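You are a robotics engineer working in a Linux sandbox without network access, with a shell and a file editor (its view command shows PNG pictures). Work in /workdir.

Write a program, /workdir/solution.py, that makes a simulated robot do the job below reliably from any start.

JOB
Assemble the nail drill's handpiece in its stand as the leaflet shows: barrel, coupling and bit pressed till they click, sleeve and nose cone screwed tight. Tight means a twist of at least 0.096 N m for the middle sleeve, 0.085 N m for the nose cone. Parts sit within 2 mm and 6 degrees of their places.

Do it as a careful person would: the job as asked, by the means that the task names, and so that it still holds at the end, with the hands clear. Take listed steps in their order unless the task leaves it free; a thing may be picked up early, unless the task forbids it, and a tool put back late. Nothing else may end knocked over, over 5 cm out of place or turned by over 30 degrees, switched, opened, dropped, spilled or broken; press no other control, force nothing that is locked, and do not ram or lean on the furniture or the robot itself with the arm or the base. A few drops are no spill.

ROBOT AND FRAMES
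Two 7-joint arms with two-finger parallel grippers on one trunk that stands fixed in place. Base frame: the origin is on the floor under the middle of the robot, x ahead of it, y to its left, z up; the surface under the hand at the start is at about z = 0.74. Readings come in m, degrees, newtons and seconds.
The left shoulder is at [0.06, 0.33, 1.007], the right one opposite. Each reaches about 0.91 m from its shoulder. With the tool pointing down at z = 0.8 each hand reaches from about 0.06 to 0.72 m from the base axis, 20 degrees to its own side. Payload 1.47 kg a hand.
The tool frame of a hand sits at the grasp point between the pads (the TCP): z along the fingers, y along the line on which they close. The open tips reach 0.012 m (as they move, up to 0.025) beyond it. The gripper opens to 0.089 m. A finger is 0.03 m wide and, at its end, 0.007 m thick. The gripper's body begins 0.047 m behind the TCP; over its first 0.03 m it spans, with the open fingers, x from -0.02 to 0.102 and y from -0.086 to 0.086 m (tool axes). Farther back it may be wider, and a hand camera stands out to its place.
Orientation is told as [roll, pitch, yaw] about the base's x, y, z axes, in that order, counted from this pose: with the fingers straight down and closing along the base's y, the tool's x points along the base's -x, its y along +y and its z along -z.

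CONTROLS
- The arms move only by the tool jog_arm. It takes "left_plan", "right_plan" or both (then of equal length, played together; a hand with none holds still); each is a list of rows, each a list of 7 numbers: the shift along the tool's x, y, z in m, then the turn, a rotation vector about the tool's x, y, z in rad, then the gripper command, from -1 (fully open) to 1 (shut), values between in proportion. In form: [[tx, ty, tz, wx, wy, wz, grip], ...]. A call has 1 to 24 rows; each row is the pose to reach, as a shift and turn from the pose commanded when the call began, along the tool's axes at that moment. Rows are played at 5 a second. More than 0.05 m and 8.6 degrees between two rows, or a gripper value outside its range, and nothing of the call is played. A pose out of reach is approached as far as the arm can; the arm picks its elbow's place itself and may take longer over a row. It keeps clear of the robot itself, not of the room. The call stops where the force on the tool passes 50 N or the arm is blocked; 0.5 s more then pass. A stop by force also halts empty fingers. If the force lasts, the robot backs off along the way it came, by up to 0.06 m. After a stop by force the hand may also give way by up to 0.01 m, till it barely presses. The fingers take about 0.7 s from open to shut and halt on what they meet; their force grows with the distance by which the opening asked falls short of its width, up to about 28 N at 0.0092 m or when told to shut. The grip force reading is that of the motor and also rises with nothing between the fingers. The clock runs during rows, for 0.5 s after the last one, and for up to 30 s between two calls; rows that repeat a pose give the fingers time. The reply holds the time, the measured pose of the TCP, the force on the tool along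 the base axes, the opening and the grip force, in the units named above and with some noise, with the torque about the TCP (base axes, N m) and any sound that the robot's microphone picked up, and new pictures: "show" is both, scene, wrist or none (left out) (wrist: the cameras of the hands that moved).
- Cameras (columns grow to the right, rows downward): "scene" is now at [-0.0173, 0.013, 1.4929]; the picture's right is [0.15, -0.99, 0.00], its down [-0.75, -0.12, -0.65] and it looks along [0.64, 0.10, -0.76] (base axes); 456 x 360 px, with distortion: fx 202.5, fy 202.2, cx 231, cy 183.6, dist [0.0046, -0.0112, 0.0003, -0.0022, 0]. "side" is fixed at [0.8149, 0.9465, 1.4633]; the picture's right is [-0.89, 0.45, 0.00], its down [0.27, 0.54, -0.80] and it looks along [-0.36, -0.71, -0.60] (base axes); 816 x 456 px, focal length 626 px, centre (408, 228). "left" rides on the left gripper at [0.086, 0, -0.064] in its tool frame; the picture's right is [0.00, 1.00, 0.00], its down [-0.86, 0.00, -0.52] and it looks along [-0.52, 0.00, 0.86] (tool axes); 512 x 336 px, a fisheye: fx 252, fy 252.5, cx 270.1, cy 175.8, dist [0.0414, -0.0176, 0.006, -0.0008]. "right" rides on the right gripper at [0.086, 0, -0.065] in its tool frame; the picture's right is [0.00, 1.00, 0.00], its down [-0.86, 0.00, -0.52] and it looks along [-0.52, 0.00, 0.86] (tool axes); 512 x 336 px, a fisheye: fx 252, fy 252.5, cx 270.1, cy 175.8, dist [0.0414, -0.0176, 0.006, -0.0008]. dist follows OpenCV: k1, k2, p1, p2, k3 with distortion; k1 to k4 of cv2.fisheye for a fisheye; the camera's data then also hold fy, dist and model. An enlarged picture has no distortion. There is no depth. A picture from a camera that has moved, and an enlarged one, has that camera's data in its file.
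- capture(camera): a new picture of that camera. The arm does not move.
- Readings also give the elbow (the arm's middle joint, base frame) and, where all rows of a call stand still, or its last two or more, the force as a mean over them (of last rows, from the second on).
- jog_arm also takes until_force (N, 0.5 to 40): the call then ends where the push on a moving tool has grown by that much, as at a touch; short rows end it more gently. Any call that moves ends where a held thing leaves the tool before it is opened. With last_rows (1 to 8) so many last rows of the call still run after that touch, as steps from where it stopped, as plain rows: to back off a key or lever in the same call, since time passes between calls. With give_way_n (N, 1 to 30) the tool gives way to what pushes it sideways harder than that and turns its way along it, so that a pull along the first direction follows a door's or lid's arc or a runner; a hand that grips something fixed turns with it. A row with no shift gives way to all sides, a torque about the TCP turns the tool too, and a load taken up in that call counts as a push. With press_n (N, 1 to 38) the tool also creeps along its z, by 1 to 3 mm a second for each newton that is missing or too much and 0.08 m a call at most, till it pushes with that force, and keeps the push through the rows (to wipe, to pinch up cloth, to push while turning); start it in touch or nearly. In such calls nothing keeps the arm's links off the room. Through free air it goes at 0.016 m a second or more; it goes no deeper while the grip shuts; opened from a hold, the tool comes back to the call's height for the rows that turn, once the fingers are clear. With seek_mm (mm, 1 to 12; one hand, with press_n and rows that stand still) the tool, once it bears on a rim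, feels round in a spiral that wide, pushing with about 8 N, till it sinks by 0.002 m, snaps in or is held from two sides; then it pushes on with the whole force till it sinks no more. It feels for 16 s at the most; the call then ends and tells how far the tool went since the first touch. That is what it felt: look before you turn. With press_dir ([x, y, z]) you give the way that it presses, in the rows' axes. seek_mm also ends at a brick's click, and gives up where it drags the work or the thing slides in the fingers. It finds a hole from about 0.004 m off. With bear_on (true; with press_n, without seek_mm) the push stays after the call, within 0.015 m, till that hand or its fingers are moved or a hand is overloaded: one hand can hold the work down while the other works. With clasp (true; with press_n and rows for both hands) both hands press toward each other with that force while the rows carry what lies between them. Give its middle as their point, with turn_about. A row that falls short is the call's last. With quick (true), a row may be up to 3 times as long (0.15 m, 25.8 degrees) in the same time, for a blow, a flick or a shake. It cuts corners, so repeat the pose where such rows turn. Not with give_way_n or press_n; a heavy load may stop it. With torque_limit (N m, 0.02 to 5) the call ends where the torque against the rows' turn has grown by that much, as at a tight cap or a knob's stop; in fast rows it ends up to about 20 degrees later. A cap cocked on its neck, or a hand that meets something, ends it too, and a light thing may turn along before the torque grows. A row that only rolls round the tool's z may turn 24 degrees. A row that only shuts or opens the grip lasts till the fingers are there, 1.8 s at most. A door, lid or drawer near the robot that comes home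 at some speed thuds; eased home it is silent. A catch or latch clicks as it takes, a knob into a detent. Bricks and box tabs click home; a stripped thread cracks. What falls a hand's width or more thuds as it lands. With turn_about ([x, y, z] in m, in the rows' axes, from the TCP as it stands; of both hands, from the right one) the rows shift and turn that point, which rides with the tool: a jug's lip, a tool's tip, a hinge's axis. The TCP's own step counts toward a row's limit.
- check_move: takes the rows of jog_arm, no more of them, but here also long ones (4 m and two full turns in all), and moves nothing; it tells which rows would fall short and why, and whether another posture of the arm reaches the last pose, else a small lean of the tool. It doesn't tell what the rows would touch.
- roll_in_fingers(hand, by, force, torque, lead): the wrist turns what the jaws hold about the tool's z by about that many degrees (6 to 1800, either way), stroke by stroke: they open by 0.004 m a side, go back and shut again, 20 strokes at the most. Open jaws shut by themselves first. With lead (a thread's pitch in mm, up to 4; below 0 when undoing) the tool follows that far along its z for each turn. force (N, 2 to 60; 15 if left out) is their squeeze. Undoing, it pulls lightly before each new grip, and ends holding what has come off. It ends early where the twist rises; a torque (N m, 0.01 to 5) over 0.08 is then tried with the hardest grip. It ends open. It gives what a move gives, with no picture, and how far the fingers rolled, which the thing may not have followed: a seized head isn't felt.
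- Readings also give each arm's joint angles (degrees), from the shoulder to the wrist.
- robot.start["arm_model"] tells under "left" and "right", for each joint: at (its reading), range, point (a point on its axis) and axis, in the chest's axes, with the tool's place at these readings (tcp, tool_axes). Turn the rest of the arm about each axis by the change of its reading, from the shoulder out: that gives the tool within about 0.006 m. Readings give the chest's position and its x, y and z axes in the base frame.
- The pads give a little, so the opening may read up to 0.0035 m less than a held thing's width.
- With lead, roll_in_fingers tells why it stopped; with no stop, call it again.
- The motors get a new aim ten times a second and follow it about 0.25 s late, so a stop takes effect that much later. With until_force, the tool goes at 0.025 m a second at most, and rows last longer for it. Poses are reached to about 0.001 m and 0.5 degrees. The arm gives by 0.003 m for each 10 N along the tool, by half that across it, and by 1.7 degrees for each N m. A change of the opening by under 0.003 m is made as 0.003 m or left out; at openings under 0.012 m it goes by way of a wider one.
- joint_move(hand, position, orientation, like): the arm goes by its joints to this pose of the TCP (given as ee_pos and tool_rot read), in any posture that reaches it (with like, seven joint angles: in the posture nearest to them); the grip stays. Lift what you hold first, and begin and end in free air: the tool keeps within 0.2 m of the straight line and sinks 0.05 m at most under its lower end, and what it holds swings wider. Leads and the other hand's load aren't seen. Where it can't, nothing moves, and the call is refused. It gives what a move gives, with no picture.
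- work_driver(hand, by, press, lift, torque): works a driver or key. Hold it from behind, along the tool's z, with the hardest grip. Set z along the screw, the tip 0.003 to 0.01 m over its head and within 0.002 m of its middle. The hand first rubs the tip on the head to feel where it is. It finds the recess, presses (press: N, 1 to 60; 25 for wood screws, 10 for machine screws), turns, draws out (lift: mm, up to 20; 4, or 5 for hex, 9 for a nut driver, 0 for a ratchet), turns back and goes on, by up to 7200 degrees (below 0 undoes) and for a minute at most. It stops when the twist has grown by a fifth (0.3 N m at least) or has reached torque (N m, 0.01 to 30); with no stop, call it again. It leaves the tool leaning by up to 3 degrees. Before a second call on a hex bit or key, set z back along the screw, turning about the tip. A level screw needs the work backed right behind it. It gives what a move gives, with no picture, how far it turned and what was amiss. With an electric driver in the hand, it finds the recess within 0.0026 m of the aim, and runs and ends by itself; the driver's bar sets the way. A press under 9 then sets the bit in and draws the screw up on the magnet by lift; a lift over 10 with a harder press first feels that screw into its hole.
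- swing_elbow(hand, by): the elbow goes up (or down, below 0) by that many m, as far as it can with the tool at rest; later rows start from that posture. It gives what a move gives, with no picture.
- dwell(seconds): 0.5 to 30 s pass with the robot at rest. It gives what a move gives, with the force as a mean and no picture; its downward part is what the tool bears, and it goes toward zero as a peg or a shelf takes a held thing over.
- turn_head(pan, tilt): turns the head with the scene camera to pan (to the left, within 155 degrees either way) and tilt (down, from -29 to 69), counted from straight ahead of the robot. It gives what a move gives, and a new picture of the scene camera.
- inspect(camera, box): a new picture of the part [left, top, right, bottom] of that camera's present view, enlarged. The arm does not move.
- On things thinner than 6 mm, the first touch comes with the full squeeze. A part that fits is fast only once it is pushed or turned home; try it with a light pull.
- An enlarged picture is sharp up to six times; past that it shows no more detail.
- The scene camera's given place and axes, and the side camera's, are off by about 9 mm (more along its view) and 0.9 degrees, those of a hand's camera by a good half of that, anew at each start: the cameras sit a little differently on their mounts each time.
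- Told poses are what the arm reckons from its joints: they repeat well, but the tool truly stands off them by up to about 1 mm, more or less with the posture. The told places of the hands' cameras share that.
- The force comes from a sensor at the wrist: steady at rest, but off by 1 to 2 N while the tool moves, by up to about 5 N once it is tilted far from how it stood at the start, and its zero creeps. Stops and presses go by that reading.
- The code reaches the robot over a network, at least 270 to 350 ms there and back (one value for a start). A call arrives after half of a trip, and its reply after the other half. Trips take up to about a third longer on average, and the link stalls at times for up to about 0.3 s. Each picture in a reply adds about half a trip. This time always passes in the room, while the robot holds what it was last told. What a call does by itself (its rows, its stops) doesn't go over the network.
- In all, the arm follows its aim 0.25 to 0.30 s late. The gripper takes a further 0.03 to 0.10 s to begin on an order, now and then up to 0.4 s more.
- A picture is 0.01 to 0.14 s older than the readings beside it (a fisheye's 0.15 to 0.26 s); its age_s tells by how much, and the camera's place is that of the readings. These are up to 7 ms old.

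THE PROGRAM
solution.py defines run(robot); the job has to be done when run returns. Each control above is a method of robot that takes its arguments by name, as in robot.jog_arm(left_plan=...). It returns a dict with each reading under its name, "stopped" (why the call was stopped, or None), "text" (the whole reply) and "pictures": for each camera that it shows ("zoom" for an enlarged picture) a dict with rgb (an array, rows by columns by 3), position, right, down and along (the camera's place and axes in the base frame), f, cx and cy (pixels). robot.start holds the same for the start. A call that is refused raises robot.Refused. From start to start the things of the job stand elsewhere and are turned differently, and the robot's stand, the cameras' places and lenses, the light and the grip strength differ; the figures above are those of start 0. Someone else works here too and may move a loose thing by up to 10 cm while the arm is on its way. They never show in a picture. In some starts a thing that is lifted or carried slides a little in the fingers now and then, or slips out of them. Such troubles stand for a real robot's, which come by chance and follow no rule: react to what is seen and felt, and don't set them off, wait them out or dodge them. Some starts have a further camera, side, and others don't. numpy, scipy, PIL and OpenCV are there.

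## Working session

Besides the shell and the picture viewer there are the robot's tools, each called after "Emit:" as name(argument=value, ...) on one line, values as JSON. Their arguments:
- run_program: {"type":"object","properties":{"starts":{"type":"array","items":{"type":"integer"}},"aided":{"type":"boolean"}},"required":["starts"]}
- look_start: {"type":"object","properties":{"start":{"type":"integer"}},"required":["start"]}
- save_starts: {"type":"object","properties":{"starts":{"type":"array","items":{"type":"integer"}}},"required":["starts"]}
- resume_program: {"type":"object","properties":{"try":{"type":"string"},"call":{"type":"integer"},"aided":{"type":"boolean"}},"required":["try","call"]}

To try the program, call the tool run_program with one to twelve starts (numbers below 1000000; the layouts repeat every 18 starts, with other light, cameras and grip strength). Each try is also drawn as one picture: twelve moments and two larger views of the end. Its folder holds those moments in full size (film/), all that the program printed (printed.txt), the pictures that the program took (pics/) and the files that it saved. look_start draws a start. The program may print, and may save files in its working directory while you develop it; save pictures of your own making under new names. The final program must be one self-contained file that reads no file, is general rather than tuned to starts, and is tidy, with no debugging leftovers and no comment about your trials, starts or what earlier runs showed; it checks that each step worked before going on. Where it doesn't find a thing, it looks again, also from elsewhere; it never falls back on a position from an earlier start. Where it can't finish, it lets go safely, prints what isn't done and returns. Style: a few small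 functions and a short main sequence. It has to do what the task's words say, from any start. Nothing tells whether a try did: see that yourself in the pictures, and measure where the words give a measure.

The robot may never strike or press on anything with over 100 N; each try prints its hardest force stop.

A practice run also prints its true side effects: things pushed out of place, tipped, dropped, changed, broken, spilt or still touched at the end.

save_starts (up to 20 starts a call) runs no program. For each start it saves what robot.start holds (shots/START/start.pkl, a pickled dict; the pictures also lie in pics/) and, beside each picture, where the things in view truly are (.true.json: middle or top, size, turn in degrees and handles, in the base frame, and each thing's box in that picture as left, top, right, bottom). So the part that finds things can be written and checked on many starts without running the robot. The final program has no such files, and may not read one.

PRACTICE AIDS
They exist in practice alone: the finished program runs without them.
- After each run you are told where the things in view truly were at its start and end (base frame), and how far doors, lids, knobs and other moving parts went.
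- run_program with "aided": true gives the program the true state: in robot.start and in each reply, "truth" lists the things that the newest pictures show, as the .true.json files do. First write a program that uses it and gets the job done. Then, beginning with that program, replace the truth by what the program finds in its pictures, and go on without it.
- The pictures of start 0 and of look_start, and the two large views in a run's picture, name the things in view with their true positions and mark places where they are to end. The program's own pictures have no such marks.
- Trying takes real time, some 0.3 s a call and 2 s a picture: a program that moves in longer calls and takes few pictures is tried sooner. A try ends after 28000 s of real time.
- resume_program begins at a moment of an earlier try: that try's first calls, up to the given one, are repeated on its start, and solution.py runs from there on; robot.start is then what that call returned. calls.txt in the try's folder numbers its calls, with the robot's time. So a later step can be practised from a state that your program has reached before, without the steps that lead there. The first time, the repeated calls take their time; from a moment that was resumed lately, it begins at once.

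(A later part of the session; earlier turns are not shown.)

```bash
cd /workdir; cat dev/20_arm.py
```

```text
# ---------------------------------------------------------------- solids and clearance

class Solid:
    """A box (three half sizes) or a cylinder (radius, half length) that the hands keep off."""

    def __init__(self, where, *half):
        self.where, self.into, self.half = where, inverse(where), half

    def distance(self, points):
        x, y, z = np.moveaxis(apply(self.into, points), -1, 0)
        spans = (np.hypot(x, y), abs(z)) if len(self.half) == 2 else (abs(x), abs(y), abs(z))
        return np.max([span - half for span, half in zip(spans, self.half)], 0)

    def corners(self, margin):
        half = np.add(self.half, margin)
        return apply(self.where, grid(*np.outer(half, [-1, 1])) if len(half) == 3 else rings([half, half * [1, -1]], 16))


def clearance(solids, points, radii):
    """For each set of balls, its least distance from the solids."""
    least = np.full(len(points), 1.0)
    for solid in solids:
        least = np.minimum(least, (solid.distance(points) - radii).min(1))
    return least


def fingertip(opening):
    """How far the tips reach beyond the TCP: the fingers swing on 55 mm links."""
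    return np.sqrt(0.055 ** 2 - (opening / 2 - 0.0089) ** 2) - 0.030


def finger_balls(opening):
    """Balls (x, y, z, radius) in the tool frame that fill the two fingers."""
    pad = [(x, 3.5) for x in (-11.3, -5.5, 0, 5.5, 11.3)] + [(x, z) for x in (-11.5, 0, 11.5) for z in (9, 15, 22, 30)]
    balls = [(x, 3.5, back, 3.5) for x, back in pad] + [(x, 9, back, 4) for x in (-4, 4) for back in (13, 20, 28)]
    balls += [(0, 13, 44, 13), (0, 29, 56, 12), (0, 38, 68, 12)]
    return np.array([(x * MM, side * (opening / 2 + y * MM), fingertip(opening) - back * MM, r * MM)
                     for x, y, back, r in balls for side in (-1, 1)])


HAND_BALLS = MM * np.array(
    [(0, y, -72, 28) for y in (-28, 0, 28)] + [(0, y, -108, 37) for y in (-17, 17)]
    + [(0, 0, z, 46) for z in (-150, -195, -240)] + [(0, y, -150, 15) for y in (-52, 52)]
    + [(88, 0, -70, 27), (55, 0, -92, 17), (52, 0, -112, 15), (-42, 0, -90, 19), (-42, 0, -108, 19)])


def hand_solids(tool, opening):
    """What a hand hides from a camera, and the room that it takes."""
    tip = fingertip(opening)
    solids = [Solid(tool @ pose([0, 0, -0.16]), 0.035, 0.048, 0.113), Solid(tool @ pose([0.088, 0, -0.088]), 0.018, 0.018, 0.018)]
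    for side in (-1, 1):
        for out, back, half in ((3.5, 19, (15, 3.5, 19)), (9.5, 27, (8, 3.5, 19)), (20, 57, (13, 20, 18))):
            solids.append(Solid(tool @ pose([0, side * (opening / 2 + out * MM), tip - back * MM]), *np.multiply(half, MM)))
    return solids


# ---------------------------------------------------------------- arms

class Chain:
    """The kinematics of one arm, for many postures at once."""

    EASY = np.radians([0, 20, 0, 95, 0, 60, 0])
    STRAIN = np.array([0.3, 0.3, 0.6, 0.6, 0.3, 0.2, 0.12])
    LEAST_BEND = np.radians(25)  # of the elbow

    def __init__(self, model, chest):
        self.zero, self.limits = np.radians(model["at"]), np.radians(model["range"])
        self.points, self.axes = apply(chest, model["point"]), unit(model["axis"]) @ chest[:3, :3].T
        self.tool = chest @ pose(model["tcp"], Rotation.from_matrix(np.transpose(model["tool_axes"])).as_matrix())

    def forward(self, joints):
        """The tool's poses, and a point on each joint's axis with its direction."""
        link, points, axes = np.tile(np.eye(4), (len(joints), 1, 1)), [], []
        for point, axis, turned in zip(self.points, self.axes, (joints - self.zero).T):
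            points.append(apply(link, point))
            axes.append(link[:, :3, :3] @ axis)
            step = np.tile(np.eye(4), (len(joints), 1, 1))
            step[:, :3, :3] = Rotation.from_rotvec(turned[:, None] * axis).as_matrix()
            step[:, :3, 3] = point - step[:, :3, :3] @ point
            link = link @ step
        return link @ self.tool, np.stack(points, 1), np.stack(axes, 1)

    def solve(self, goals, joints, steps=25):
        """Postures near the given ones that reach the goals, and whether they do."""
        low, high = self.limits[:, 0] + 0.17, self.limits[:, 1] - 0.17
        low[3] = self.LEAST_BEND
        for step in range(steps):
            tool, points, axes = self.forward(joints)
            spin = Rotation.from_matrix(goals[:, :3, :3] @ tool[:, :3, :3].transpose(0, 2, 1)).as_rotvec()
            error = np.hstack([goals[:, :3, 3] - tool[:, :3, 3], 0.3 * spin])
            rates = np.concatenate([np.cross(axes, tool[:, None, :3, 3] - points), 0.3 * axes], 2)
            if step == 0:
                joints = joints + np.outer((spin * axes[:, 6]).sum(1), np.eye(7)[6])
                continue
            change = (rates @ np.linalg.solve(rates.transpose(0, 2, 1) @ rates + 3e-4 * np.eye(6), error[..., None]))[..., 0]
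            joints = joints + change / np.maximum(1, 2.5 * abs(change).max(1, keepdims=True))
            joints[:, 6] = (joints[:, 6] + np.pi) % (2 * np.pi) - np.pi
            joints[:, :6] = np.clip(joints[:, :6], low[:6], high[:6])
        return joints, (norm(error, axis=1) < 0.5 * MM) & (abs(joints[:, 6]) < high[6])

    def balls(self, joints):
        """Middles and radii of balls that fill the wrist and the forearm."""
        _, points, axes = self.forward(joints)
        wrist, elbow = points[:, 5], points[:, 3]
        forearm = axes[:, 4] * ((elbow - wrist) * axes[:, 4]).sum(1, keepdims=True)
        middles = [wrist + share * forearm for share in (0, 0.2, 0.4, 0.6, 0.8)] + [(wrist + points[:, 6]) / 2, elbow]
        return np.stack(middles, 1), np.array([0.068, 0.068, 0.06, 0.055, 0.055, 0.055, 0.075])

    def postures(self, goals, solids):
        """The easiest posture for each goal and its strain, which is infinite where there is none."""
        reach = goals[:, :3, 3] - 0.25 * goals[:, :3, 2] - self.points[0]
        seeds = np.radians([[0, 20, 0, 95, 0, 60, 0], [-25, 25, 25, 95, 90, 50, 0], [25, 25, -25, 95, -90, 50, 0],
                            [25, 25, -25, 95, 90, 50, 0], [-25, 25, 25, 95, -90, 50, 0]])
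        joints = np.tile(seeds, (len(goals), 1))
        joints[:, 0] += np.repeat(np.arctan2(reach[:, 1], reach[:, 0]) * self.axes[0, 2], len(seeds))
        joints, reached = self.solve(np.repeat(goals, len(seeds), 0), joints)
        middles, radii = self.balls(joints)
        droop = np.maximum(0, 1.05 - middles[:, -1, 2])
        strain = (joints - self.EASY) ** 2 @ self.STRAIN + 8 * np.maximum(0, 0.75 - joints[:, 3]) + 30 * droop
        strain[~reached | (clearance(solids, middles, radii) < 0.02) | (droop > 0.1)] = np.inf
        best = np.arange(len(goals)) * len(seeds) + strain.reshape(len(goals), -1).argmin(1)
        return joints[best], strain[best]


class Rig:
    """The robot with its latest readings."""

    def __init__(self, robot):
        self.robot, self.readings, self.clicks = robot, dict(robot.start), 0
        self.left, self.right = Arm(self, "left", 1), Arm(self, "right", -1)
        self.left.other, self.right.other = self.right, self.left
        self.arms = [self.left, self.right]

    def call(self, control, **arguments):
        try:
            reply = getattr(self.robot, control)(**arguments)
        except self.robot.Refused as refusal:
            raise Refusal(f"{control} was refused: {refusal}") from refusal
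        self.readings.update(reply)
        self.clicks += bool(re.search("heard.*(snap|click)", reply["text"]))
        if any(arm.held is not None and arm.opening < 1.2 * MM for arm in self.arms):
            raise Trouble("a part slipped out of the fingers")
        return reply


class Arm:
    OPEN = 0.0888
    GIVE = 0.8 * MM * UP  # about how far the arm yields to each newton with which it pushes down
    CAMERA = pose([0.086, 0, -0.0645], np.transpose([[0, 1, 0], [-0.8565, 0, -0.5161], [-0.5161, 0, 0.8565]]))

    def __init__(self, rig, name, side):
        start = rig.readings
        self.rig, self.name, self.side, self.other = rig, name, side, None
        self.chain = Chain(start["arm_model"][name], pose(start["chest position"], np.transpose(start["chest axes"])))
        self.lens = start["pictures"][name]
        self.mount_error, self.white = np.eye(4), np.ones(3)
        self.asked, self.rest = self.OPEN, pose([0.33, side * 0.42, 1.0], TOOL_DOWN)
        self.held, self.load, self.source, self.unloaded = None, np.zeros((0, 4)), None, 0.0

    def reading(self, key):
        return np.array(self.rig.readings[f"{self.name}_{key}"], float)

    @property
    def tool(self):
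        axes = Rotation.from_euler("xyz", self.reading("tool_rot"), degrees=True).as_matrix() @ TOOL_DOWN
        return pose(self.reading("ee_pos"), axes)

    @property
    def joints(self):
        return np.radians(self.reading("joint angles"))

    @property
    def opening(self):
        return float(self.reading("width"))

    @property
    def push(self):
        """How much harder the tool pushes down than when it was last tared."""
        return self.reading("contact_force")[2] - self.unloaded

    def tare(self):
        self.unloaded += self.push

    def solids(self):
        middles, radii = self.chain.balls(self.joints[None])
        return hand_solids(self.tool, self.opening) + [Solid(pose(m), r, r) for m, r in zip(middles[0], radii)]

    def room(self, tools, solids):
        """How far the hand, with what it holds, stays from the solids at each of the tool poses."""
        balls = np.vstack([finger_balls(self.opening), HAND_BALLS, self.load])
        return clearance(solids, apply(tools, balls[:, :3]), balls[:, 3])

    def jog(self, *goals, opening=None, pace=0.035, hold=0, **options):
        """Moves the tool in straight lines through the goals; hold repeats the last one."""
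        self.asked = self.asked if opening is None else opening
        grip = float(np.clip(1 - 2 * self.asked / self.OPEN, -1, 1))
        path = [self.tool]
        for goal in goals or path[:1]:
            way = inverse(path[-1]) @ goal
            whole = np.r_[way[:3, 3], Rotation.from_matrix(way[:3, :3]).as_rotvec()]
            count = int(max(1, np.ceil(norm(whole[:3]) / pace), np.ceil(norm(whole[3:]) / 0.12)))
            path += [path[-1] @ twist(whole * step / count) for step in range(1, count + 1)]
        path += path[-1:] * hold
        for done in range(1, len(path), 24):
            ways = inverse(self.tool) @ np.array(path[done:done + 24])
            rows = np.column_stack([ways[:, :3, 3], Rotation.from_matrix(ways[:, :3, :3]).as_rotvec(), [grip] * len(ways)])
            reply = self.rig.call("jog_arm", **{f"{self.name}_plan": rows.tolist()}, **options)
            if reply["stopped"]:
                break
        return reply

    def shifted(self, shift):
        return pose(shift) @ self.tool

    def swing(self, joints):
        """Goes to a posture along the straight line between the joint angles, in shorter steps where one is refused."""
        stride, steps = 0.9, np.inf
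        while steps > 1:
            steps = max(1, np.ceil((abs(joints - self.joints) * [1, 1, 1, 1, 0.7, 0.7, 0.2]).max() / stride))
            before, posture = self.joints, self.joints + (joints - self.joints) / steps
            tool = self.chain.forward(posture[None])[0][0]
            orientation = Rotation.from_matrix(tool[:3, :3] @ TOOL_DOWN).as_euler("xyz", degrees=True)
            try:
                self.rig.call("joint_move", hand=self.name, position=tool[:3, 3].tolist(),
                              orientation=orientation.tolist(), like=np.degrees(posture).tolist())
            except Refusal:
                stride, steps = stride / 2, np.inf
                if stride > 0.1:
                    continue
            if steps > 1 and norm(joints - self.joints) > norm(joints - before) - 0.02:
                raise Trouble(f"the {self.name} arm does not get on")

    def travel(self, goal, joints, solids):
        """Goes to a pose in free air, lifting and drawing back as far as the way needs; tells whether there was a way."""
        ends = np.array([self.tool, goal])
        for up, back in ((0, 0), (0.04, 0), (0.09, 0.02), (0.04, 0.05), (0.15, 0.06),
                         (0.09, 0.1), (0.22, 0.1), (0.15, 0.17), (0.26, 0.25)):
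            raised = ends.copy()
            raised[:, 2, 3] = np.maximum(ends[:, 2, 3], ends[:, 2, 3].min() + up)
            raised[:, 0, 3] -= np.clip(ends[:, 0, 3] - 0.4, 0, back)
            postures, reached = self.chain.solve(raised, np.array([self.joints, joints]))
            path = np.linspace(*postures, 30)
            rises = np.concatenate([np.linspace(end, top, 8) for end, top in zip(ends, raised)])
            if (reached.all() and self.room(self.chain.forward(path)[0], solids).min() > 0.02
                    and clearance(solids, *self.chain.balls(path)).min() > 0.015
                    and self.room(rises, solids).min() > min(0.008, self.room(ends, solids).min() - MM)):
                break
        else:
            return False
        if norm(raised[0] - ends[0]) > MM:
            self.jog(raised[0])
        self.swing(postures[1])
        if norm(raised[1] - ends[1]) > MM:
            self.jog(goal)
        return True

    def withdraw(self, solids):
        """Takes a hand that is close to something a little way toward more room."""
        if self.room(self.tool[None], solids)[0] < 0.07:
            ways = [np.linspace(self.tool, self.shifted(0.04 * unit(way)), 9)[1:] for way in grid(*[(-1, 0, 1)] * 3) if way.any()]
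            self.jog(max(ways, key=lambda way: self.room(way, solids).min() + self.room(way, solids).mean())[-1], pace=0.01)

    def reach(self, goals, solids, costs=0.0, room=0.025):
        """Goes to the easiest of several poses, by way of the resting place if need be, and tells which one it was."""
        goals, solids = np.array(goals), solids + self.other.solids()
        joints, strain = self.chain.postures(goals, solids)
        strain = strain + costs + 0.1 * abs(joints - self.joints).max(1)
        strain[self.room(goals, solids) < room] = np.inf
        easiest = np.argsort(strain)[:min(8, np.isfinite(strain).sum())]
        for detour in (False, True, True) if len(easiest) else ():
            if detour:
                self.withdraw(solids)
                self.travel(self.rest, self.chain.postures(self.rest[None], solids)[0][0], solids)
            for best in easiest:
                if self.travel(goals[best], joints[best], solids):
                    return best
        raise Trouble(f"the {self.name} hand cannot get there")

    def looks(self, target, direction, distance, rolls=range(0, 360, 45)):
        """Tool poses from which the camera, standing off in a direction, sees the target clear of the fingers."""
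        camera = along(target + distance * direction, -direction, -UP) @ turn(UP, -90)
        return [camera @ turn(UP, roll) @ turn([1, 0, 0], -8) @ inverse(self.CAMERA) for roll in rolls]

    def sees(self, target):
        """Whether the camera looks at a point from nearby and from the side."""
        camera = self.tool @ self.CAMERA
        sight = target - camera[:3, 3]
        return norm(sight) < 0.26 and angle(sight, camera[:3, 2]) < 25 and abs(unit(sight)[2]) < 0.45

    def picture(self, target, size):
        """An enlarged picture, some size across, of a point."""
        x, y, z = apply(inverse(self.tool @ self.mount_error @ self.CAMERA), target)
        off = np.arctan2(np.hypot(x, y), z)
        off *= 1 + np.polyval([*self.lens["dist"][::-1], 0], off ** 2)
        middle = [self.lens["cx"], self.lens["cy"]] + self.lens["f"] * off * unit([x, y])
        half = np.clip(self.lens["f"] * np.arctan(size / 2 / norm([x, y, z])), 43, 165)
        middle = np.clip(middle, half, np.subtract(self.lens["rgb"].shape[1::-1], half))
        box = np.r_[middle - half, middle + half].round().astype(int).tolist()
        shot = self.rig.call("inspect", camera=self.name, box=box)["pictures"]["zoom"]
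        return View(shot, self.tool @ self.mount_error @ inverse(self.tool), self.white)
```

```bash
cd /workdir; cat dev/60_grasp.py dev/70_handling.py
```

```text
# ---------------------------------------------------------------- grasps

# How the open fingers may come down round a part: the gap on either side and the shift to one side in mm, and a cost.
# A shift lets a finger pass between a lying part and something next to it.
ENTRIES = np.array([(4.5, 0, 0), (2, 0, 0.8), (4.5, 3.5, 1.3), (4.5, -3.5, 1.3), (4.5, 5.5, 2.5), (4.5, -5.5, 2.5)])


def grasps(part, slants):
    """Ways to take a part between the pads: tool poses in the part's frame, the kind of each (its slant to the
    part's axis and the camera's side), and a cost that is low for a long hold well inside the pads."""
    found, tip = [], fingertip(2 * part.radius)
    heights = np.arange(*part.grip, 0.25 * MM)
    for kind, (slant, roll) in enumerate(itertools.product(slants, (0, 180))):
        axes = turn([0, 1, 0], 180 - slant) @ turn(UP, roll)
        step = np.clip(part.length / 16, 0.7 * MM, 3 * MM)
        for height, depth in grid(np.arange(part.grip[0] - 9 * MM, part.grip[1] + 11 * MM, step),
                                  [1.5, 2.5, 4, 6, 9, 13] if slant else [0]):
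            tool = pose([0, 0, height]) @ axes @ pose([0, 0, depth * MM - tip])
            x, _, z = apply(inverse(tool), np.outer(heights, UP)).T
            inside = np.minimum.reduce([15 * MM - abs(x), tip - z, z - tip + 36 * MM, (tip - z + 12.6 * MM - abs(x)) / 1.41])
            hold = 0.25 * MM * (inside > 0.7 * MM).sum()
            if hold >= min(5 * MM, 0.4 * (part.grip[1] - part.grip[0])) and inside.max() > min(2.4 * MM, 0.4 * part.radius):
                hidden = max(0.0, 8 * MM - heights[inside > 0].min())
                cost = 8 * MM / min(hold, 22 * MM) + 2 * MM / min(inside.max(), 7 * MM) + 90 * hidden + slant / 150
                found.append((tool, kind, cost))
    return [np.array(column) for column in zip(*found)]


def hand_room(tools, opening, solids, near):
    """The clearance of the fingers at many tool poses near one point, and that of the rest of the hand, less a margin."""
    close = [solid for solid in solids if solid.distance(near) < 0.11]
    fingers = finger_balls(opening)
    return np.minimum(clearance(close, apply(tools, fingers[:, :3]), fingers[:, 3]),
                      clearance(solids, apply(tools, HAND_BALLS[:, :3]), HAND_BALLS[:, 3]) - 6 * MM)


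def spins(where, azimuths):
    """The same body of revolution, turned about its axis."""
    return np.array([where @ turn(UP, azimuth) for azimuth in azimuths])


def plan_grasp(arm, bench, part, docks, drop, slack, slants, dock_cost=None):
    """The cheapest grasp that suits both where the part lies and one of the docks, the poses in which it may be put
    down. Gives the cost, the tool's pose for picking, and the opening to come with."""
    where, solids, width = bench.loose[part], bench.solids(without=part), part.width
    relations, kinds, costs = grasps(part, slants)
    room = np.minimum(*(hand_room(pose(slack * UP) @ docks[0] @ relations, opening, solids, docks[0][:3, 3])
                        for opening in (width - MM, width + 3 * MM)))
    costs = costs + np.where(room > 0.7 * MM, 1.5 * MM / np.clip(room, 0.7 * MM, 4 * MM), np.inf)
    options, entries = [], ENTRIES if abs(where[2, 2]) < 0.5 else ENTRIES[:2]
    for kind in np.unique(kinds[np.isfinite(costs)]):
        usable = np.flatnonzero((kinds == kind) & np.isfinite(costs))
        goals = docks @ relations[usable[costs[usable].argmin()]]
        strain = np.maximum(*(arm.chain.postures(pose(up * UP) @ goals, solids)[1] for up in (0, drop)))
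        strain += dock_cost(arm, goals) if dock_cost else 0
        docking = strain[hand_room(goals, width, solids, docks[0][:3, 3]) > -slack].min(initial=np.inf)
        for spin in spins(along(where[:3, 3], where[:3, 2], UP + [0.01, 0, 0]), range(0, 360, 10)) if docking < np.inf else []:
            tools = spin @ relations[usable]
            if tools[0, 2, 2] < -0.25:
                shifted = np.array([tools @ pose([0, aside * MM, 0]) for _, aside, _ in entries])
                openings = width + 2 * MM * entries[:, 0]
                rooms = np.array([hand_room(*entry, solids, where[:3, 3]) for entry in zip(shifted, openings)])
                totals = np.where(rooms > 0.8 * MM,
                                  costs[usable] + 3 * MM / np.clip(rooms, 0.8 * MM, 4 * MM) + entries[:, 2:], np.inf)
                best = np.unravel_index(totals.argmin(), totals.shape)
                options.append((totals[best] + 0.5 * docking, shifted[best], openings[best[0]]))
    options = [option for option in options if option[0] < np.inf]
    if not options:
        return np.inf, None, None
    totals, tools, openings = (np.array(column) for column in zip(*options))
    totals += 0.5 * arm.chain.postures(tools, solids)[1] + 0.3 * RANDOM.random(len(totals))
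    totals += 1.5 * sum(norm(tools - tool, axis=(1, 2)) < 0.45 for tool in bench.shunned)
    for best in np.argsort(totals)[:np.isfinite(totals).sum()]:
        way = tools[best] @ np.array([pose([0, 0, -back]) for back in (0.005, 0.012, 0.025, 0.04, 0.06)])
        free = hand_room(way, openings[best], solids, where[:3, 3]).min() > 0.5 * MM
        if free and arm.chain.postures(way[-1:], solids)[1] < np.inf:
            return totals[best], tools[best], openings[best]
    return np.inf, None, None


def sprawl(arm, tools):
    """A cost for tool poses over the stack that is low where the hand leaves the other one a view across it."""
    wanted = heading(180 - arm.side * 50)
    return 4 * (tools[:, :3, 1] @ wanted) ** 2 + 1 - (tools[:, :3, :3] @ [0.3, 0, -1]) @ wanted


def docks_at(place):
    return spins(pose(place), range(0, 360, 15))


def free_spot(bench, part):
    """A clear place on the table in front of the board that both hands reach."""
    spots = apply(bench.board, grid(np.arange(-0.22, -0.149, 0.02), np.arange(-0.2, 0.21, 0.02), [0.02]))
    costs = norm(spots[:, :2] - [0.45, 0], axis=1) - 5 * np.minimum(clearance(bench.parts(without=part), spots[:, None], 0), 0.09)
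    return np.r_[spots[costs.argmin(), :2], bench.table]


def lying_docks(bench, part, rolls, dip=0):
    """Poses of a part that lies on a free spot, first with its top toward the robot. With a dip it rests on the edge
    of its top, leaning so far that it will settle on its side."""
    poses = [resting(part, heading(azimuth, -dip), free_spot(bench, part)) for azimuth in (180, 150, 210, 120, 240, 70, 290)]
    return np.array([along(where[:3, 3], where[:3, 2], -UP) @ turn(UP, roll) for roll in rolls for where in poses])


def standing_docks(bench, part):
    """Poses of a part that stands on a free spot, if it is stout enough for that."""
    return docks_at(free_spot(bench, part)) if part.length < 8 * part.radius else []


def plan_pick(rig, bench, part, detour):
    """The arm and the grasp for taking a part to the stack or, where none suits both ends of that way, for putting it
    on a free spot, at the cost of a detour. Gives the docks on that spot too, or None."""
    routes = [(0, None, (docks_at(bench.on_axis(part.seat)), bench.drop(part), part.slack,
                         (0, 7, 15, 30, 45, 60, 70, 80, 90), sprawl))]
    stages = [(0, lying_docks(bench, part, (0, -25, 25)), range(45, 136, 15)), (2, standing_docks(bench, part), range(0, 46, 15)),
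              (4, lying_docks(bench, part, (0, -25, 25), dip=17), range(60, 151, 15))]
    routes += [(detour + extra, docks, (docks, 0.04, 0, slants)) for extra, docks, slants in stages if len(docks)]
    best = (np.inf,)
    for extra, docks, terms in routes:
        for arm in rig.arms if best[0] > extra + 3 else []:
            cost, *grasp = plan_grasp(arm, bench, part, *terms)
            say('  plan', arm.name, extra, cost)
            if cost + extra < best[0]:
                best = (cost + extra, arm, grasp, docks)
    if best[0] == np.inf:
        bench.lose(part, part.middle(bench.loose[part]))
        raise Trouble(f"no way was found to take the {part.name}")
    return best[1:]


# ---------------------------------------------------------------- picking and carrying

def take_hold(arm, part, where):
    """Notes how a part sits in the hand: the pads have centred it."""
    held = inverse(arm.tool) @ where
    middle, axis = part.middle(held) * [1, 0, 1], unit(held[:3, 2] * [1, 0, 1])
    arm.held = along(middle - axis * part.length / 2, axis, UP + [1e-3, 0, 0])
    arm.load = np.array([[*apply(arm.held, [0, 0, z]), r] for r, z0, z1 in part.bands
                         for z in np.linspace(min(z0 + r / 2, z1), max(z1 - r / 2, z0), 4)])
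    arm.source = arm.tool @ arm.held


def lift(arm, bench, part):
    """Raises a part that was just taken; one that lay behind the leaflet is drawn out sideways first."""
    behind, aside, _ = apply(inverse(bench.leaflet), part.middle(arm.source))
    way_out = np.sign(aside) * max(0, LEAFLET[1] + part.length / 2 + 0.012 - abs(aside)) * (behind > 0) * bench.leaflet[:3, 1]
    arm.jog(arm.shifted(4 * MM * UP), arm.shifted(4 * MM * UP + way_out), arm.shifted(0.025 * UP + way_out), pace=0.004)
    arm.jog(arm.shifted(0.04 * UP), pace=0.015)


def pick(arm, bench, part, tool, opening):
    """Takes a part up, after a last look at whether it is still there."""
    TAG[0] = 'pick ' + part.name
    where, above = bench.loose[part], tool @ pose([0, 0, -0.06])
    park(arm.other, bench)
    arm.jog(opening=opening)
    arm.reach([above], bench.solids(), room=0)
    blinds = hand_solids(arm.tool, arm.opening) + bench.solids(without=part)
    view = arm.picture(part.middle(where), part.length + 0.03)
    seen, score = fit(part, where, [view], 0.0015, 1.5, 0.0003, blinds)
    say('  last look', score, (part.middle(seen) - part.middle(where)) * 1e3, angle(seen[:3, 2], where[:3, 2]))
    DEBUG([view], [(part, seen)], blinds)
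    bench.lose(part, part.middle(where))
    if score < 0.9 * part.clear:
        raise Trouble(f"the {part.name} is not where it was")
    tool = seen @ inverse(where) @ tool
    if not arm.jog(tool @ pose([0, 0, -0.025]), pace=0.005, until_force=8)["stopped"]:
        arm.jog(tool, pace=0.003, until_force=6)
    say('  at grasp', (inverse(tool) @ arm.tool)[:3, 3] * 1e3, arm.reading('contact_force'))
    if norm((arm.tool - tool)[:3, 3]) < 3.5 * MM:
        arm.jog(opening=0, hold=1)
    say('  closed', arm.opening, arm.reading('finger_force'), arm.reading('contact_force'))
    if not -3.5 * MM < arm.opening - part.width < 2 * MM:
        arm.jog(opening=opening)
        arm.jog(above, pace=0.01)
        raise Trouble(f"the fingers missed the {part.name}")
    take_hold(arm, part, seen)
    lift(arm, bench, part)
    say('  lifted', arm.opening, arm.reading('contact_force'))


def let_go(arm, part):
    """Opens the fingers a little and draws the hand away."""
    arm.held, arm.load = None, np.zeros((0, 4))
    arm.jog(opening=part.width + 8 * MM, hold=1)
    arm.jog(pose(0.05 * UP) @ arm.tool @ pose([0, 0, -0.015]), pace=0.012)


def put_down(arm, bench, part, docks):
    """Sets the held part down in the easiest of several poses, sooner in the first ones."""
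    goals = docks @ inverse(arm.held)
    low = hand_room(goals, part.width, bench.solids(), docks[0][:3, 3]) < -MM
    park(arm.other, bench)
    costs = 3 * goals[:, 2, 2] + 50 * low + np.linspace(0, 4, len(docks))
    goal = goals[arm.reach(pose(0.04 * UP) @ goals, bench.solids(), costs, room=0.005)]
    arm.jog(pose(-2 * MM * UP) @ goal, pace=0.002, until_force=5)
    say('  put down', (arm.tool - goal)[:3, 3] * 1e3, arm.reading('contact_force'))
    bench.lose(part, part.middle(arm.tool @ arm.held))
    let_go(arm, part)


def fetch(rig, bench, part):
    """Takes a part up in a grasp that suits the stack, by way of the table if need be, and gives the arm that has it."""
    for detour in (6, 12, 18):
        find(rig, bench, part)
        arm, grasp, docks = plan_pick(rig, bench, part, detour)
        say('  grasp', arm.name, grasp[1], (inverse(bench.loose[part]) @ grasp[0])[:3, 2:].T.round(3), 'direct' if docks is None else 'staged')
        bench.shunned.append(grasp[0])
        pick(arm, bench, part, *grasp)
        bench.shunned.clear()
        if docks is None:
            return arm
        put_down(arm, bench, part, docks)
    raise Trouble(f"the {part.name} could not be fetched")


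def free_hands(rig, bench, part):
    """Puts a part that is still held down, or notes where it slipped out."""
    for arm in rig.arms:
        if arm.held is not None and arm.opening < 1.2 * MM:
            bench.lose(part, part.middle(arm.tool @ arm.held))
            arm.held, arm.load = None, np.zeros((0, 4))
            arm.jog(opening=0.04)
        if arm.held is not None:
            arm.jog(arm.shifted((bench.drop(part) + 0.01) * UP), pace=0.01)
            put_down(arm, bench, part, np.array([*standing_docks(bench, part),
                                                 *lying_docks(bench, part, range(0, 360, 30)), arm.source]))
```

```bash
cd /workdir; cat dev/80_assembly.py
```

```text
# ---------------------------------------------------------------- work at the stack

LEANS = (0, 8, 16)


def inward(arm, place):
    """The level direction from a place toward an arm's shoulder."""
    return unit((arm.chain.points[0] - place) * [1, 1, 0])


def upright_at(arm, place):
    """The tool's pose that stands the held part on a place with the least turn: upright, or leaning inward a little
    where the arm would else be nearly stretched."""
    goals = np.array([along(place, UP + lean * inward(arm, place), (arm.tool @ arm.held)[:3, 0]) @ inverse(arm.held)
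                      for lean in (0, 0.02, 0.04, 0.06, 0.08)])
    bends = arm.chain.solve(goals, np.array([arm.joints] * len(goals)))[0][:, 3]
    return goals[np.minimum(bends, np.radians(38)).argmax()]


def foot_height(arm, bench):
    return (arm.tool @ arm.held - bench.stand)[2, 3]


def watch(arm, bench, part):
    """Points a hand's camera at the top of the stack from its own side and low down, at a wide angle to where it was,
    and so that the other hand hides little of a part that it holds. The nose cone's flanks mirror the fingers,
    so that is watched from below, where its mouth shows."""
    target, holder = bench.on_axis(bench.top()), arm.other
    elevations = (-18, -10, -2) if part is CONE and holder.held is not None else (6, -2, 16)
    offsets = grid(range(-10, 111, 10), elevations)
    directions = np.array([heading(180 - arm.side * azimuth, elevation) for azimuth, elevation in offsets])
    costs = 9 * (directions @ unit((arm.tool @ arm.CAMERA)[:3, 3] - target)) ** 2 + ((offsets[:, 1] - elevations[0]) / 12) ** 2
    if holder.held is not None:
        hand = hand_solids(holder.tool, holder.opening)
        shown = np.sqrt([1 + len(part.outline(holder.tool @ holder.held, target + 0.22 * way, hand)[0]) for way in directions])
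        costs += 6 * (1 - shown / shown.max())
    aim(arm, bench, target, directions, 0.22, costs + 0.5 * RANDOM.random(len(costs)))


def side_view(arm, bench, part, where):
    """A picture of a part on or over the stack, with the mouth of its host."""
    mouth = bench.fitted[part.host] + part.host.length
    low, high = min(mouth, part.entry) - 0.027, (where - bench.stand)[2, 3] + part.length + 0.01
    view = arm.picture(bench.on_axis((low + high) / 2), high - low)
    return registered(view, bench, part, where, arm.other)


def registered(view, bench, part, where, holder):
    """The view with its camera shifted till the mouth of a part's host shows where it is reckoned to be, as the stack
    may lean a little."""
    host = part.host
    mouth, (right, down, ahead) = bench.on_axis(bench.fitted[host] + host.length), view.camera[:3, :3].T
    blinds = hand_solids(holder.tool, holder.opening) + part.solids(where)
    guides = [other for other in bench.fitted if other is host or other not in (part, STAND, BARREL, MOTOR, COUPLING)]
    points, lines = map(np.concatenate, zip(*(guide.outline(pose(bench.on_axis(bench.fitted[guide])), view.eye,
                                                            blinds + bench.stack(guide))
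                                              for guide in guides)))
    spreads = [[[*shift * right, 0, 0, 0], [*shift / 2 * down, 0, 0, 0], [0, 0, 0, *ahead * (0.005 if host is STAND else 0.02)]]
               for shift in (2 * MM, 5 * MM)]
    moved, score = max((align(lambda at, _: (apply(at, points), lines @ at[:3, :3].T), pose(), mouth, [view], spread, rounds=18)
                        for spread in spreads), key=last)
    say('    register', host.name, score, (apply(moved, mouth) - mouth) * 1e3, angle(moved[:3, 2], UP), 'from', round(azimuth_of(-ahead)), round(90 - angle(-ahead, UP)))
    if score < 0.16:
        raise Trouble(f"the {host.name} is not where it was")
    view.camera = pose(mouth - apply(moved, mouth)) @ view.camera
    return view


def foot_fitted(part, where, views, blinds):
    """A part's pose, shifted till its foot suits each of the views in turn."""
    def foot(at, eye):
        points, lines = part.outline(at, eye, blinds, count=700)
        low = (points - at[:3, 3]) @ at[:3, 2] < 4 * MM
        return points[low], lines[low]

    for view in views:
        side = unit(np.cross(where[:3, 3] - view.eye, UP))
        spreads = [[[*shift * side, 0, 0, 0], [0, 0, 0.5 * MM, 0, 0, 0]] for shift in (0.7 * MM, 2 * MM)]
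        seen, score = max((align(foot, where, where[:3, 3], [view], spread, rounds=15, tries=200)
                           for spread in spreads), key=last)
        say('    foot', (seen - where)[:3, 3] * 1e3, score)
        if score > 0.1:
            where = pose((seen - where)[:3, 3] * [1, 1, 0.5]) @ where
    return where


def observe(arm, bench, part):
    """Measures, in two pictures from the other hand, how the held part hangs over its host, and tells by how much that
    differs from what was reckoned. It may have slid between the pads."""
    where, views = arm.tool @ arm.held, []
    NOTE.update(where=where, part=part.name, arm=arm.name, stand=bench.stand)
    for _ in range(2):
        if views or not arm.other.sees(where[:3, 3]):
            watch(arm.other, bench, part)
        views.append(side_view(arm.other, bench, part, where))
    blinds, (x, y, z) = hand_solids(arm.tool, arm.opening) + bench.stack(), arm.tool[:3, :3].T
    spreads = [[[*slide * x, 0, 0, 0], [*1.5 * MM * y, 0, 0, 0], [*slide * z, 0, 0, 0], [0, 0, 0, *20 * slide * y],
                [0, 0, 0, *0.015 * unit(np.cross(y, where[:3, 2]))]] for slide in (1.2 * MM, 2 * MM, 4 * MM, 4 * MM)]
    results = [align(lambda at, eye: part.outline(at, eye, blinds), where, part.middle(where), views, spread, rounds=18)
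               for spread in spreads]
    seen, score = max(results, key=lambda result: result[1] / (1 + norm(part.middle(result[0] - where)) / part.length))
    if part in (COUPLING, SLEEVE, RING, CONE) and foot_height(arm, bench) > bench.top():
        seen = foot_fitted(part, seen, views, blinds)
    say('  held', (seen - where)[:3, 3] * 1e3, 'tilt', angle(seen[:3, 2], UP), 'score', [round(r[1], 2) for r in results], 'off', (seen - bench.stand)[:2, 3] * 1e3)
    DEBUG(views, [(part, seen), (part.host, pose(bench.on_axis(bench.fitted[part.host])))], blinds)
    if score < 0.18:
        return np.inf
    arm.held = inverse(arm.tool) @ seen
    return norm(apply(seen - where, [[0, 0, 0], [0, 0, 0.03]]), axis=1).max()


def line_up(arm, bench, part):
    """Holds the part upright just over the stack: a little short of its axis, as the arm yields outward when it pushes.
    The joints move in steps, so it takes some tries to come close."""
    for _ in range(3):
        change = observe(arm, bench, part)
        seated = upright_at(arm, bench.on_axis(part.seat + part.slack))
        if hand_room(seated[None], part.width, bench.solids(), seated[:3, 3])[0] < -5 * MM:
            raise Trouble(f"the {part.name} sits too far askew in the fingers")
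        arm.jog(upright_at(arm, bench.on_axis(bench.top() + 7 * MM)), pace=0.004)
        if change < 4 * MM:
            break
    else:
        raise Trouble(f"the {part.name} was not made out in the fingers")
    place = bench.on_axis(bench.top()) + 0.3 * MM * inward(arm, bench.on_axis(0))
    for height in (3.5, 2, 3, 1.5, 2.5, 1.5):
        arm.jog(upright_at(arm, place + height * MM * UP), pace=0.002)
        miss = norm((arm.tool @ arm.held)[:2, 3] - place[:2])
        say('    miss', miss * 1e3, angle((arm.tool @ arm.held)[:3, 2], UP), np.degrees(arm.joints[3]))
        if miss < 0.35 * MM and height < 3.5:
            break
    if miss > 2.5 * MM:
        raise Trouble(f"the {part.name} was not brought over the stack")


def push_down(arm, target, most):
    """Pushes down toward a place, harder and harder up to a force, till something clicks. The arm yields sideways under
    the load: that is made up for, so as not to drag the stack. Gives the shift that takes one newton off again."""
    clicks, hardest, aside = arm.rig.clicks, 1.0, np.zeros(3)
    for _ in range(23):
        back = np.clip(target - arm.tool[:3, 3], -1.5 * MM, 1.5 * MM) * [1, 1, 0]
        stopped = arm.jog(arm.shifted(back - np.clip((most - arm.push) / 4, 1, 3.5) * MM * UP), pace=0.002)["stopped"]
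        hardest, aside = max(hardest, arm.push), aside + back * (arm.push > 2)
        say('    press', (arm.tool[:3, 3] - target) * 1e3, arm.reading("contact_force"))
        if stopped or arm.rig.clicks > clicks or arm.push > most or arm.tool[2, 3] < target[2]:
            break
    return arm.GIVE - aside / hardest


def lower(arm, bench, part):
    """Lowers the held part till it bears, feels round if that is on a rim, pushes a snug part in far enough to stay,
    and tells whether it has gone in."""
    def past_seat():
        return arm.shifted((part.seat - 2.5 * MM - foot_height(arm, bench)) * UP)

    clicks, mouth, give = arm.rig.clicks, part.entry + 1.5 * MM * part.snug, arm.GIVE
    say('  poised', (arm.tool @ arm.held - bench.stand)[:3, 3] * 1e3, arm.reading('contact_force'))
    arm.tare()
    arm.jog(past_seat(), pace=0.0014, until_force=6)
    say('  lowered to', (arm.tool @ arm.held - bench.stand)[:3, 3] * 1e3, arm.reading('contact_force')); tell_truth(part)
    if foot_height(arm, bench) > part.entry:
        spiral = [arm.shifted(1.4 * MM * min(1, step / 4, (24 - step) / 8) * heading(45 * step)) for step in range(1, 25)]
        arm.jog(*spiral, press_n=max(1, 4 + arm.unloaded), press_dir=(-UP @ arm.tool[:3, :3]).tolist())
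        say('  wiggled to', (arm.tool @ arm.held - bench.stand)[:3, 3] * 1e3, arm.reading('contact_force')); tell_truth(part)
    if arm.rig.clicks == clicks and part.inverted[0] < foot_height(arm, bench) < part.inverted[1]:
        arm.held, arm.source = flipped(part, arm.held), flipped(part, arm.source)
        raise Trouble(f"the {part.name} is upside down")
    for force in (20, 24, 28) if part is COUPLING else (13, 13, 16):
        if part.snug and arm.rig.clicks == clicks and foot_height(arm, bench) < mouth:
            give = push_down(arm, past_seat()[:3, 3], force)
            say('  lowered to', (arm.tool @ arm.held - bench.stand)[:3, 3] * 1e3, arm.reading('contact_force')); tell_truth(part)
        for _ in range(5):
            if arm.push > 1.5:
                arm.jog(arm.shifted(0.56 * arm.push * give))
                say('    eased', (arm.tool @ arm.held - bench.stand)[:3, 3] * 1e3, arm.reading('contact_force'))
        if part is BEARING:  # the fingers hide it in its seat
            break
        if abs(foot_height(arm, bench) - part.entry) < 3 * MM:
            observe(arm, bench, part)
            say('  checked', foot_height(arm, bench) * 1e3); tell_truth(part)
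        if not part.entry < foot_height(arm, bench) < mouth:
            break
    return foot_height(arm, bench) < mouth


def insert(arm, bench, part):
    """Brings the held part over the stack, puts it into its host and lets go; tells whether it clicked."""
    TAG[0] = 'insert ' + part.name
    drop, clicks = bench.drop(part), arm.rig.clicks
    goals = docks_at(bench.on_axis(part.seat + drop)) @ inverse(arm.held)
    seated = pose(-drop * UP) @ goals
    cramped = hand_room(pose(part.slack * UP) @ seated, part.width, bench.solids(), bench.on_axis(0.1)) < -MM
    far = arm.chain.postures(seated, bench.solids())[1] == np.inf
    arm.reach(goals, bench.solids() + [bench.layer(drop)], sprawl(arm, goals) + 9 * cramped + 9 * far, room=MM)
    for _ in range(5):
        line_up(arm, bench, part)
        if lower(arm, bench, part):
            break
        arm.jog(arm.shifted((bench.top() + 8 * MM - foot_height(arm, bench)) * UP), pace=0.005)
    else:
        raise Trouble(f"the {part.name} does not go in")
    bench.fitted[part] = max(part.seat, foot_height(arm, bench))
    let_go(arm, part)
    return arm.rig.clicks > clicks


def measure(arm, bench, part):
    """Finds from the side how far a part that was put on the stack stands over its seat."""
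    TAG[0] = 'measure ' + part.name
    for attempt in range(3):
        if attempt or not arm.sees(bench.on_axis(bench.top())):
            watch(arm, bench, part)
        view = side_view(arm, bench, part, pose(bench.on_axis(bench.fitted[part])))
        blinds = hand_solids(arm.other.tool, arm.other.opening) + bench.stack(without=part)
        where, score = max((fit(part, pose(bench.on_axis(height)), [view], 0.0006, 1.5, 0.002, blinds, rounds=18)
                            for height in (part.seat, part.seat + 4 * MM, bench.fitted[part])), key=last)
        say('  measured', (where - bench.stand)[:3, 3] * 1e3, 'tilt', angle(where[:3, 2], UP), score); tell_truth(part, STAND)
        DEBUG([view], [(part, where), (part.host, pose(bench.on_axis(bench.fitted[part.host])))], blinds)
        height = (where - bench.stand)[2, 3]
        if score > 0.23 and part.likeness(where, [view], blinds) > 0.55 and height > part.seat - 3 * MM:
            bench.fitted[part] = height
            return height - part.seat
    bench.lose(part, bench.on_axis(0))
    raise Trouble(f"the {part.name} is not on the stack")


def off_centre(bench, part, where, views):
    """How far views from above show a part's foot to be from the axis of its host, if they show the host."""
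    halfway = pose((where - bench.stand)[:3, 3] * [0.5, 0.5, 0] + bench.on_axis(part.host.seat))
    host, score = fit(part.host, halfway, views, 0.0015, 1, 0.0005, bench.stack(without=part.host), rounds=18)
    say('  off centre', apply(inverse(host), where[:3, 3])[:2] * 1e3, score)
    return norm(apply(inverse(host), where[:3, 3])[:2]) * (score > 0.25)


def tips_at(place, azimuth, lean, opening):
    """The tool's pose with the fingertips at a place, pointing down or leaning toward the robot to reach farther."""
    return pose(place) @ turn([0, 1, 0], -lean) @ pose(axes=TOOL_DOWN) @ turn(UP, azimuth) @ pose([0, 0, -fingertip(opening)])


def straighten(arm, bench, part, azimuths):
    """Pinches a part that leans on the stack from several sides in turn."""
    opening = part.width + 0.02
    for azimuth in azimuths:
        arm.jog(tips_at(bench.on_axis(bench.fitted[part] + 3 * MM), azimuth, 0, part.width),
                opening=opening, pace=0.005, until_force=6)
        arm.jog(opening=0, hold=1)
        arm.jog(opening=opening, hold=1)
    arm.jog(arm.shifted((part.length + 0.03) * UP), pace=0.012)


def over_stack(rig, bench, part, opening):
    """Brings the hand that reaches best over the topmost part. Gives its arm, the middle of the part, and the tool's azimuth."""
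    TAG[0] = 'over ' + part.name
    where, options = pose(bench.on_axis(bench.fitted[part])), grid(range(0, 360, 30), LEANS)
    goals = np.array([tips_at(bench.on_axis(bench.top() + 0.03), *option, opening) for option in options])
    arm = min(rig.arms, key=lambda each: (each.chain.postures(goals, bench.solids())[1] + options[:, 1] / 2).min())
    park(arm.other, bench)
    best = arm.reach(goals, bench.solids(), options[:, 1] / 2, room=0.01)
    arm.jog(opening=max(opening, 0.03))
    goal, views, blinds = goals[best], [], bench.stack(without=part)
    quarter = -90 * np.sign(arm.joints[6] * arm.chain.forward(arm.joints[None])[2][0, 6] @ goal[:3, 2])
    for spin in (quarter, 0):
        arm.jog(goal @ turn(UP, spin))
        views.append(arm.picture(part.middle(where), part.length + 0.04))
        views[-1].ignored = views[-1].cover(hand_solids(arm.tool, arm.opening), MM)
    seen, score = max((fit(part, start, views, 0.0015, 8 * (start is not where), 0.001, blinds, rounds=18)
                       for start in cocked(part, where)), key=last)
    say('  over', arm.name, (seen - where)[:3, 3] * 1e3, angle(seen[:3, 2], UP), score, np.degrees(arm.joints[6]), options[best]); DEBUG(views, [(part, seen)], blinds)
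    if score < 0.17:
        raise Trouble(f"the {part.name} was not made out from above")
    if angle(seen[:3, 2], UP) > 10 or (part in (COUPLING, BEARING, BIT) and off_centre(bench, part, seen, views) > 2.2 * MM):
        if part is COUPLING:  # pulling it off would lift the motor out
            straighten(arm, bench, part, [options[best, 0], options[best, 0] + quarter])
        else:
            del bench.fitted[part]
            bench.loose[part] = seen
        raise Trouble(f"the {part.name} sits askew")
    arm.jog(opening=opening)
    return arm, part.middle(seen), options[best, 0]


def press(rig, bench, part, again):
    """Pushes a part home with a fingertip. Gives the arm and whether the part has clicked or, if it is not one that
    clicks, was felt to be home."""
    arm, middle, azimuth = over_stack(rig, bench, part, 0.0)
    goals = np.array([tips_at(middle + part.length / 2 * UP, azimuth, lean, 0.0) for lean in LEANS])
    reached = arm.chain.solve(pose(5 * MM * UP) @ goals, np.array([arm.joints] * len(goals)))[1]
    goal = goals[reached.argmax()] @ pose([0, 3.5 * MM if part is BIT else 0, 0])
    home, clicks = (goal[:3, 3] - middle + bench.on_axis(part.seat + part.length / 2))[2], rig.clicks
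    arm.tare()
    arm.jog(pose(5 * MM * UP) @ goal, pace=0.008)
    give = push_down(arm, np.r_[goal[:2, 3], home - 4 * MM], 43 if part.clicks or again else 35 if part.snug else 18)
    done = rig.clicks > clicks if part.clicks else arm.tool[2, 3] - home < (2 if again else 1) * MM
    say('    released', arm.push * give * 1e3, (arm.tool[2, 3] - home) * 1e3)
    arm.jog(arm.shifted(arm.push * give), arm.shifted(arm.push * give + 0.025 * UP), pace=0.006)
    return arm, done


def screw(rig, bench, part, again):
    """Turns a part down its thread till the twist is well over what it needs, drawing a stack that leans upright;
    gives the arm and whether it got there."""
    opening = part.width + 9 * MM
    arm, middle, azimuth = over_stack(rig, bench, part, opening)
    height = max(part.grip[0] + 1.5 * MM, part.grip[1] - 0.016) - part.length / 2
    goal = tips_at(middle + np.r_[0.6 * (bench.stand[:3, 3] - middle)[:2], height], azimuth, 0, opening)
    arm.jog(pose(0.012 * UP) @ goal, goal, pace=0.004, until_force=6)
    if again:
        rig.call("roll_in_fingers", hand=arm.name, by=-360, force=40, lead=-PITCH)
    for _ in range(3):
        stopped = rig.call("roll_in_fingers", hand=arm.name, by=900, force=20, torque=1.35 * part.tight, lead=PITCH)["stopped"]
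        say('    rolled', (arm.tool - goal)[:3, 3] * 1e3, arm.reading('contact_force'))
        if stopped:
            break
    arm.jog(opening=opening)
    arm.jog(arm.shifted((bench.top() - bench.fitted[part] + 0.02) * UP), pace=0.012)
    return arm, "torque" in (stopped or "")


def assemble(rig, bench, part):
    """Puts a part in its place and makes it fast, going over a step again where it did not work."""
    free, fast, efforts = not (part.snug or part.tight), False, 0
    for attempt in range(10):
        try:
            free_hands(rig, bench, part)
            if attempt % 3 == 2:
                calibrate(rig, bench)
            if part in bench.fitted and efforts >= 3:
                loosen(nearer(rig, bench.on_axis(0)), bench, part)
            if part not in bench.fitted:
                arm = fetch(rig, bench, part)
                fast, efforts = insert(arm, bench, part), 0
                if measure(arm.other, bench, part) < TOLERANCE and (fast or free):
                    return True
            efforts += 1
            arm, done = (screw if part.tight else press)(rig, bench, part, again=efforts > 1)
            fast = done or (fast and part.clicks)
            if measure(arm, bench, part) < TOLERANCE and fast:
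                return True
            raise Trouble(f"the {part.name} is not home")
        except Trouble as trouble:
            print(f"Trouble: {trouble}.")
            say('TROUBLE', trouble); tell_truth(part)
            if isinstance(trouble, Missing):
                break
    with contextlib.suppress(Trouble):
        free_hands(rig, bench, part)
    return False


def prepare(rig, bench):
    """Finds the stand and the parts; tells whether the stand was found."""
    for _ in range(3):
        try:
            get_bearings(rig, bench)
            search(rig, bench, LEAFLET_ORDER)
            checkpoint('searched', rig, bench)
            return True
        except Trouble as trouble:
            print(f"Trouble: {trouble}.")
            say('TROUBLE', trouble)
    return False


def run(robot):
    rig, bench, undone = Rig(robot), Bench(), list(LEAFLET_ORDER)
    if prepare(rig, bench):
        while undone and assemble(rig, bench, undone[0]):
            bench.fitted[undone[0]] = undone[0].seat
            checkpoint('done ' + undone[0].name, rig, bench)
            undone.pop(0)
    for arm in rig.arms:
        with contextlib.suppress(Trouble):
            park(arm, bench)
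    print("Not fitted: " + ", ".join(part.name for part in undone) if undone else "The handpiece is assembled.")
```

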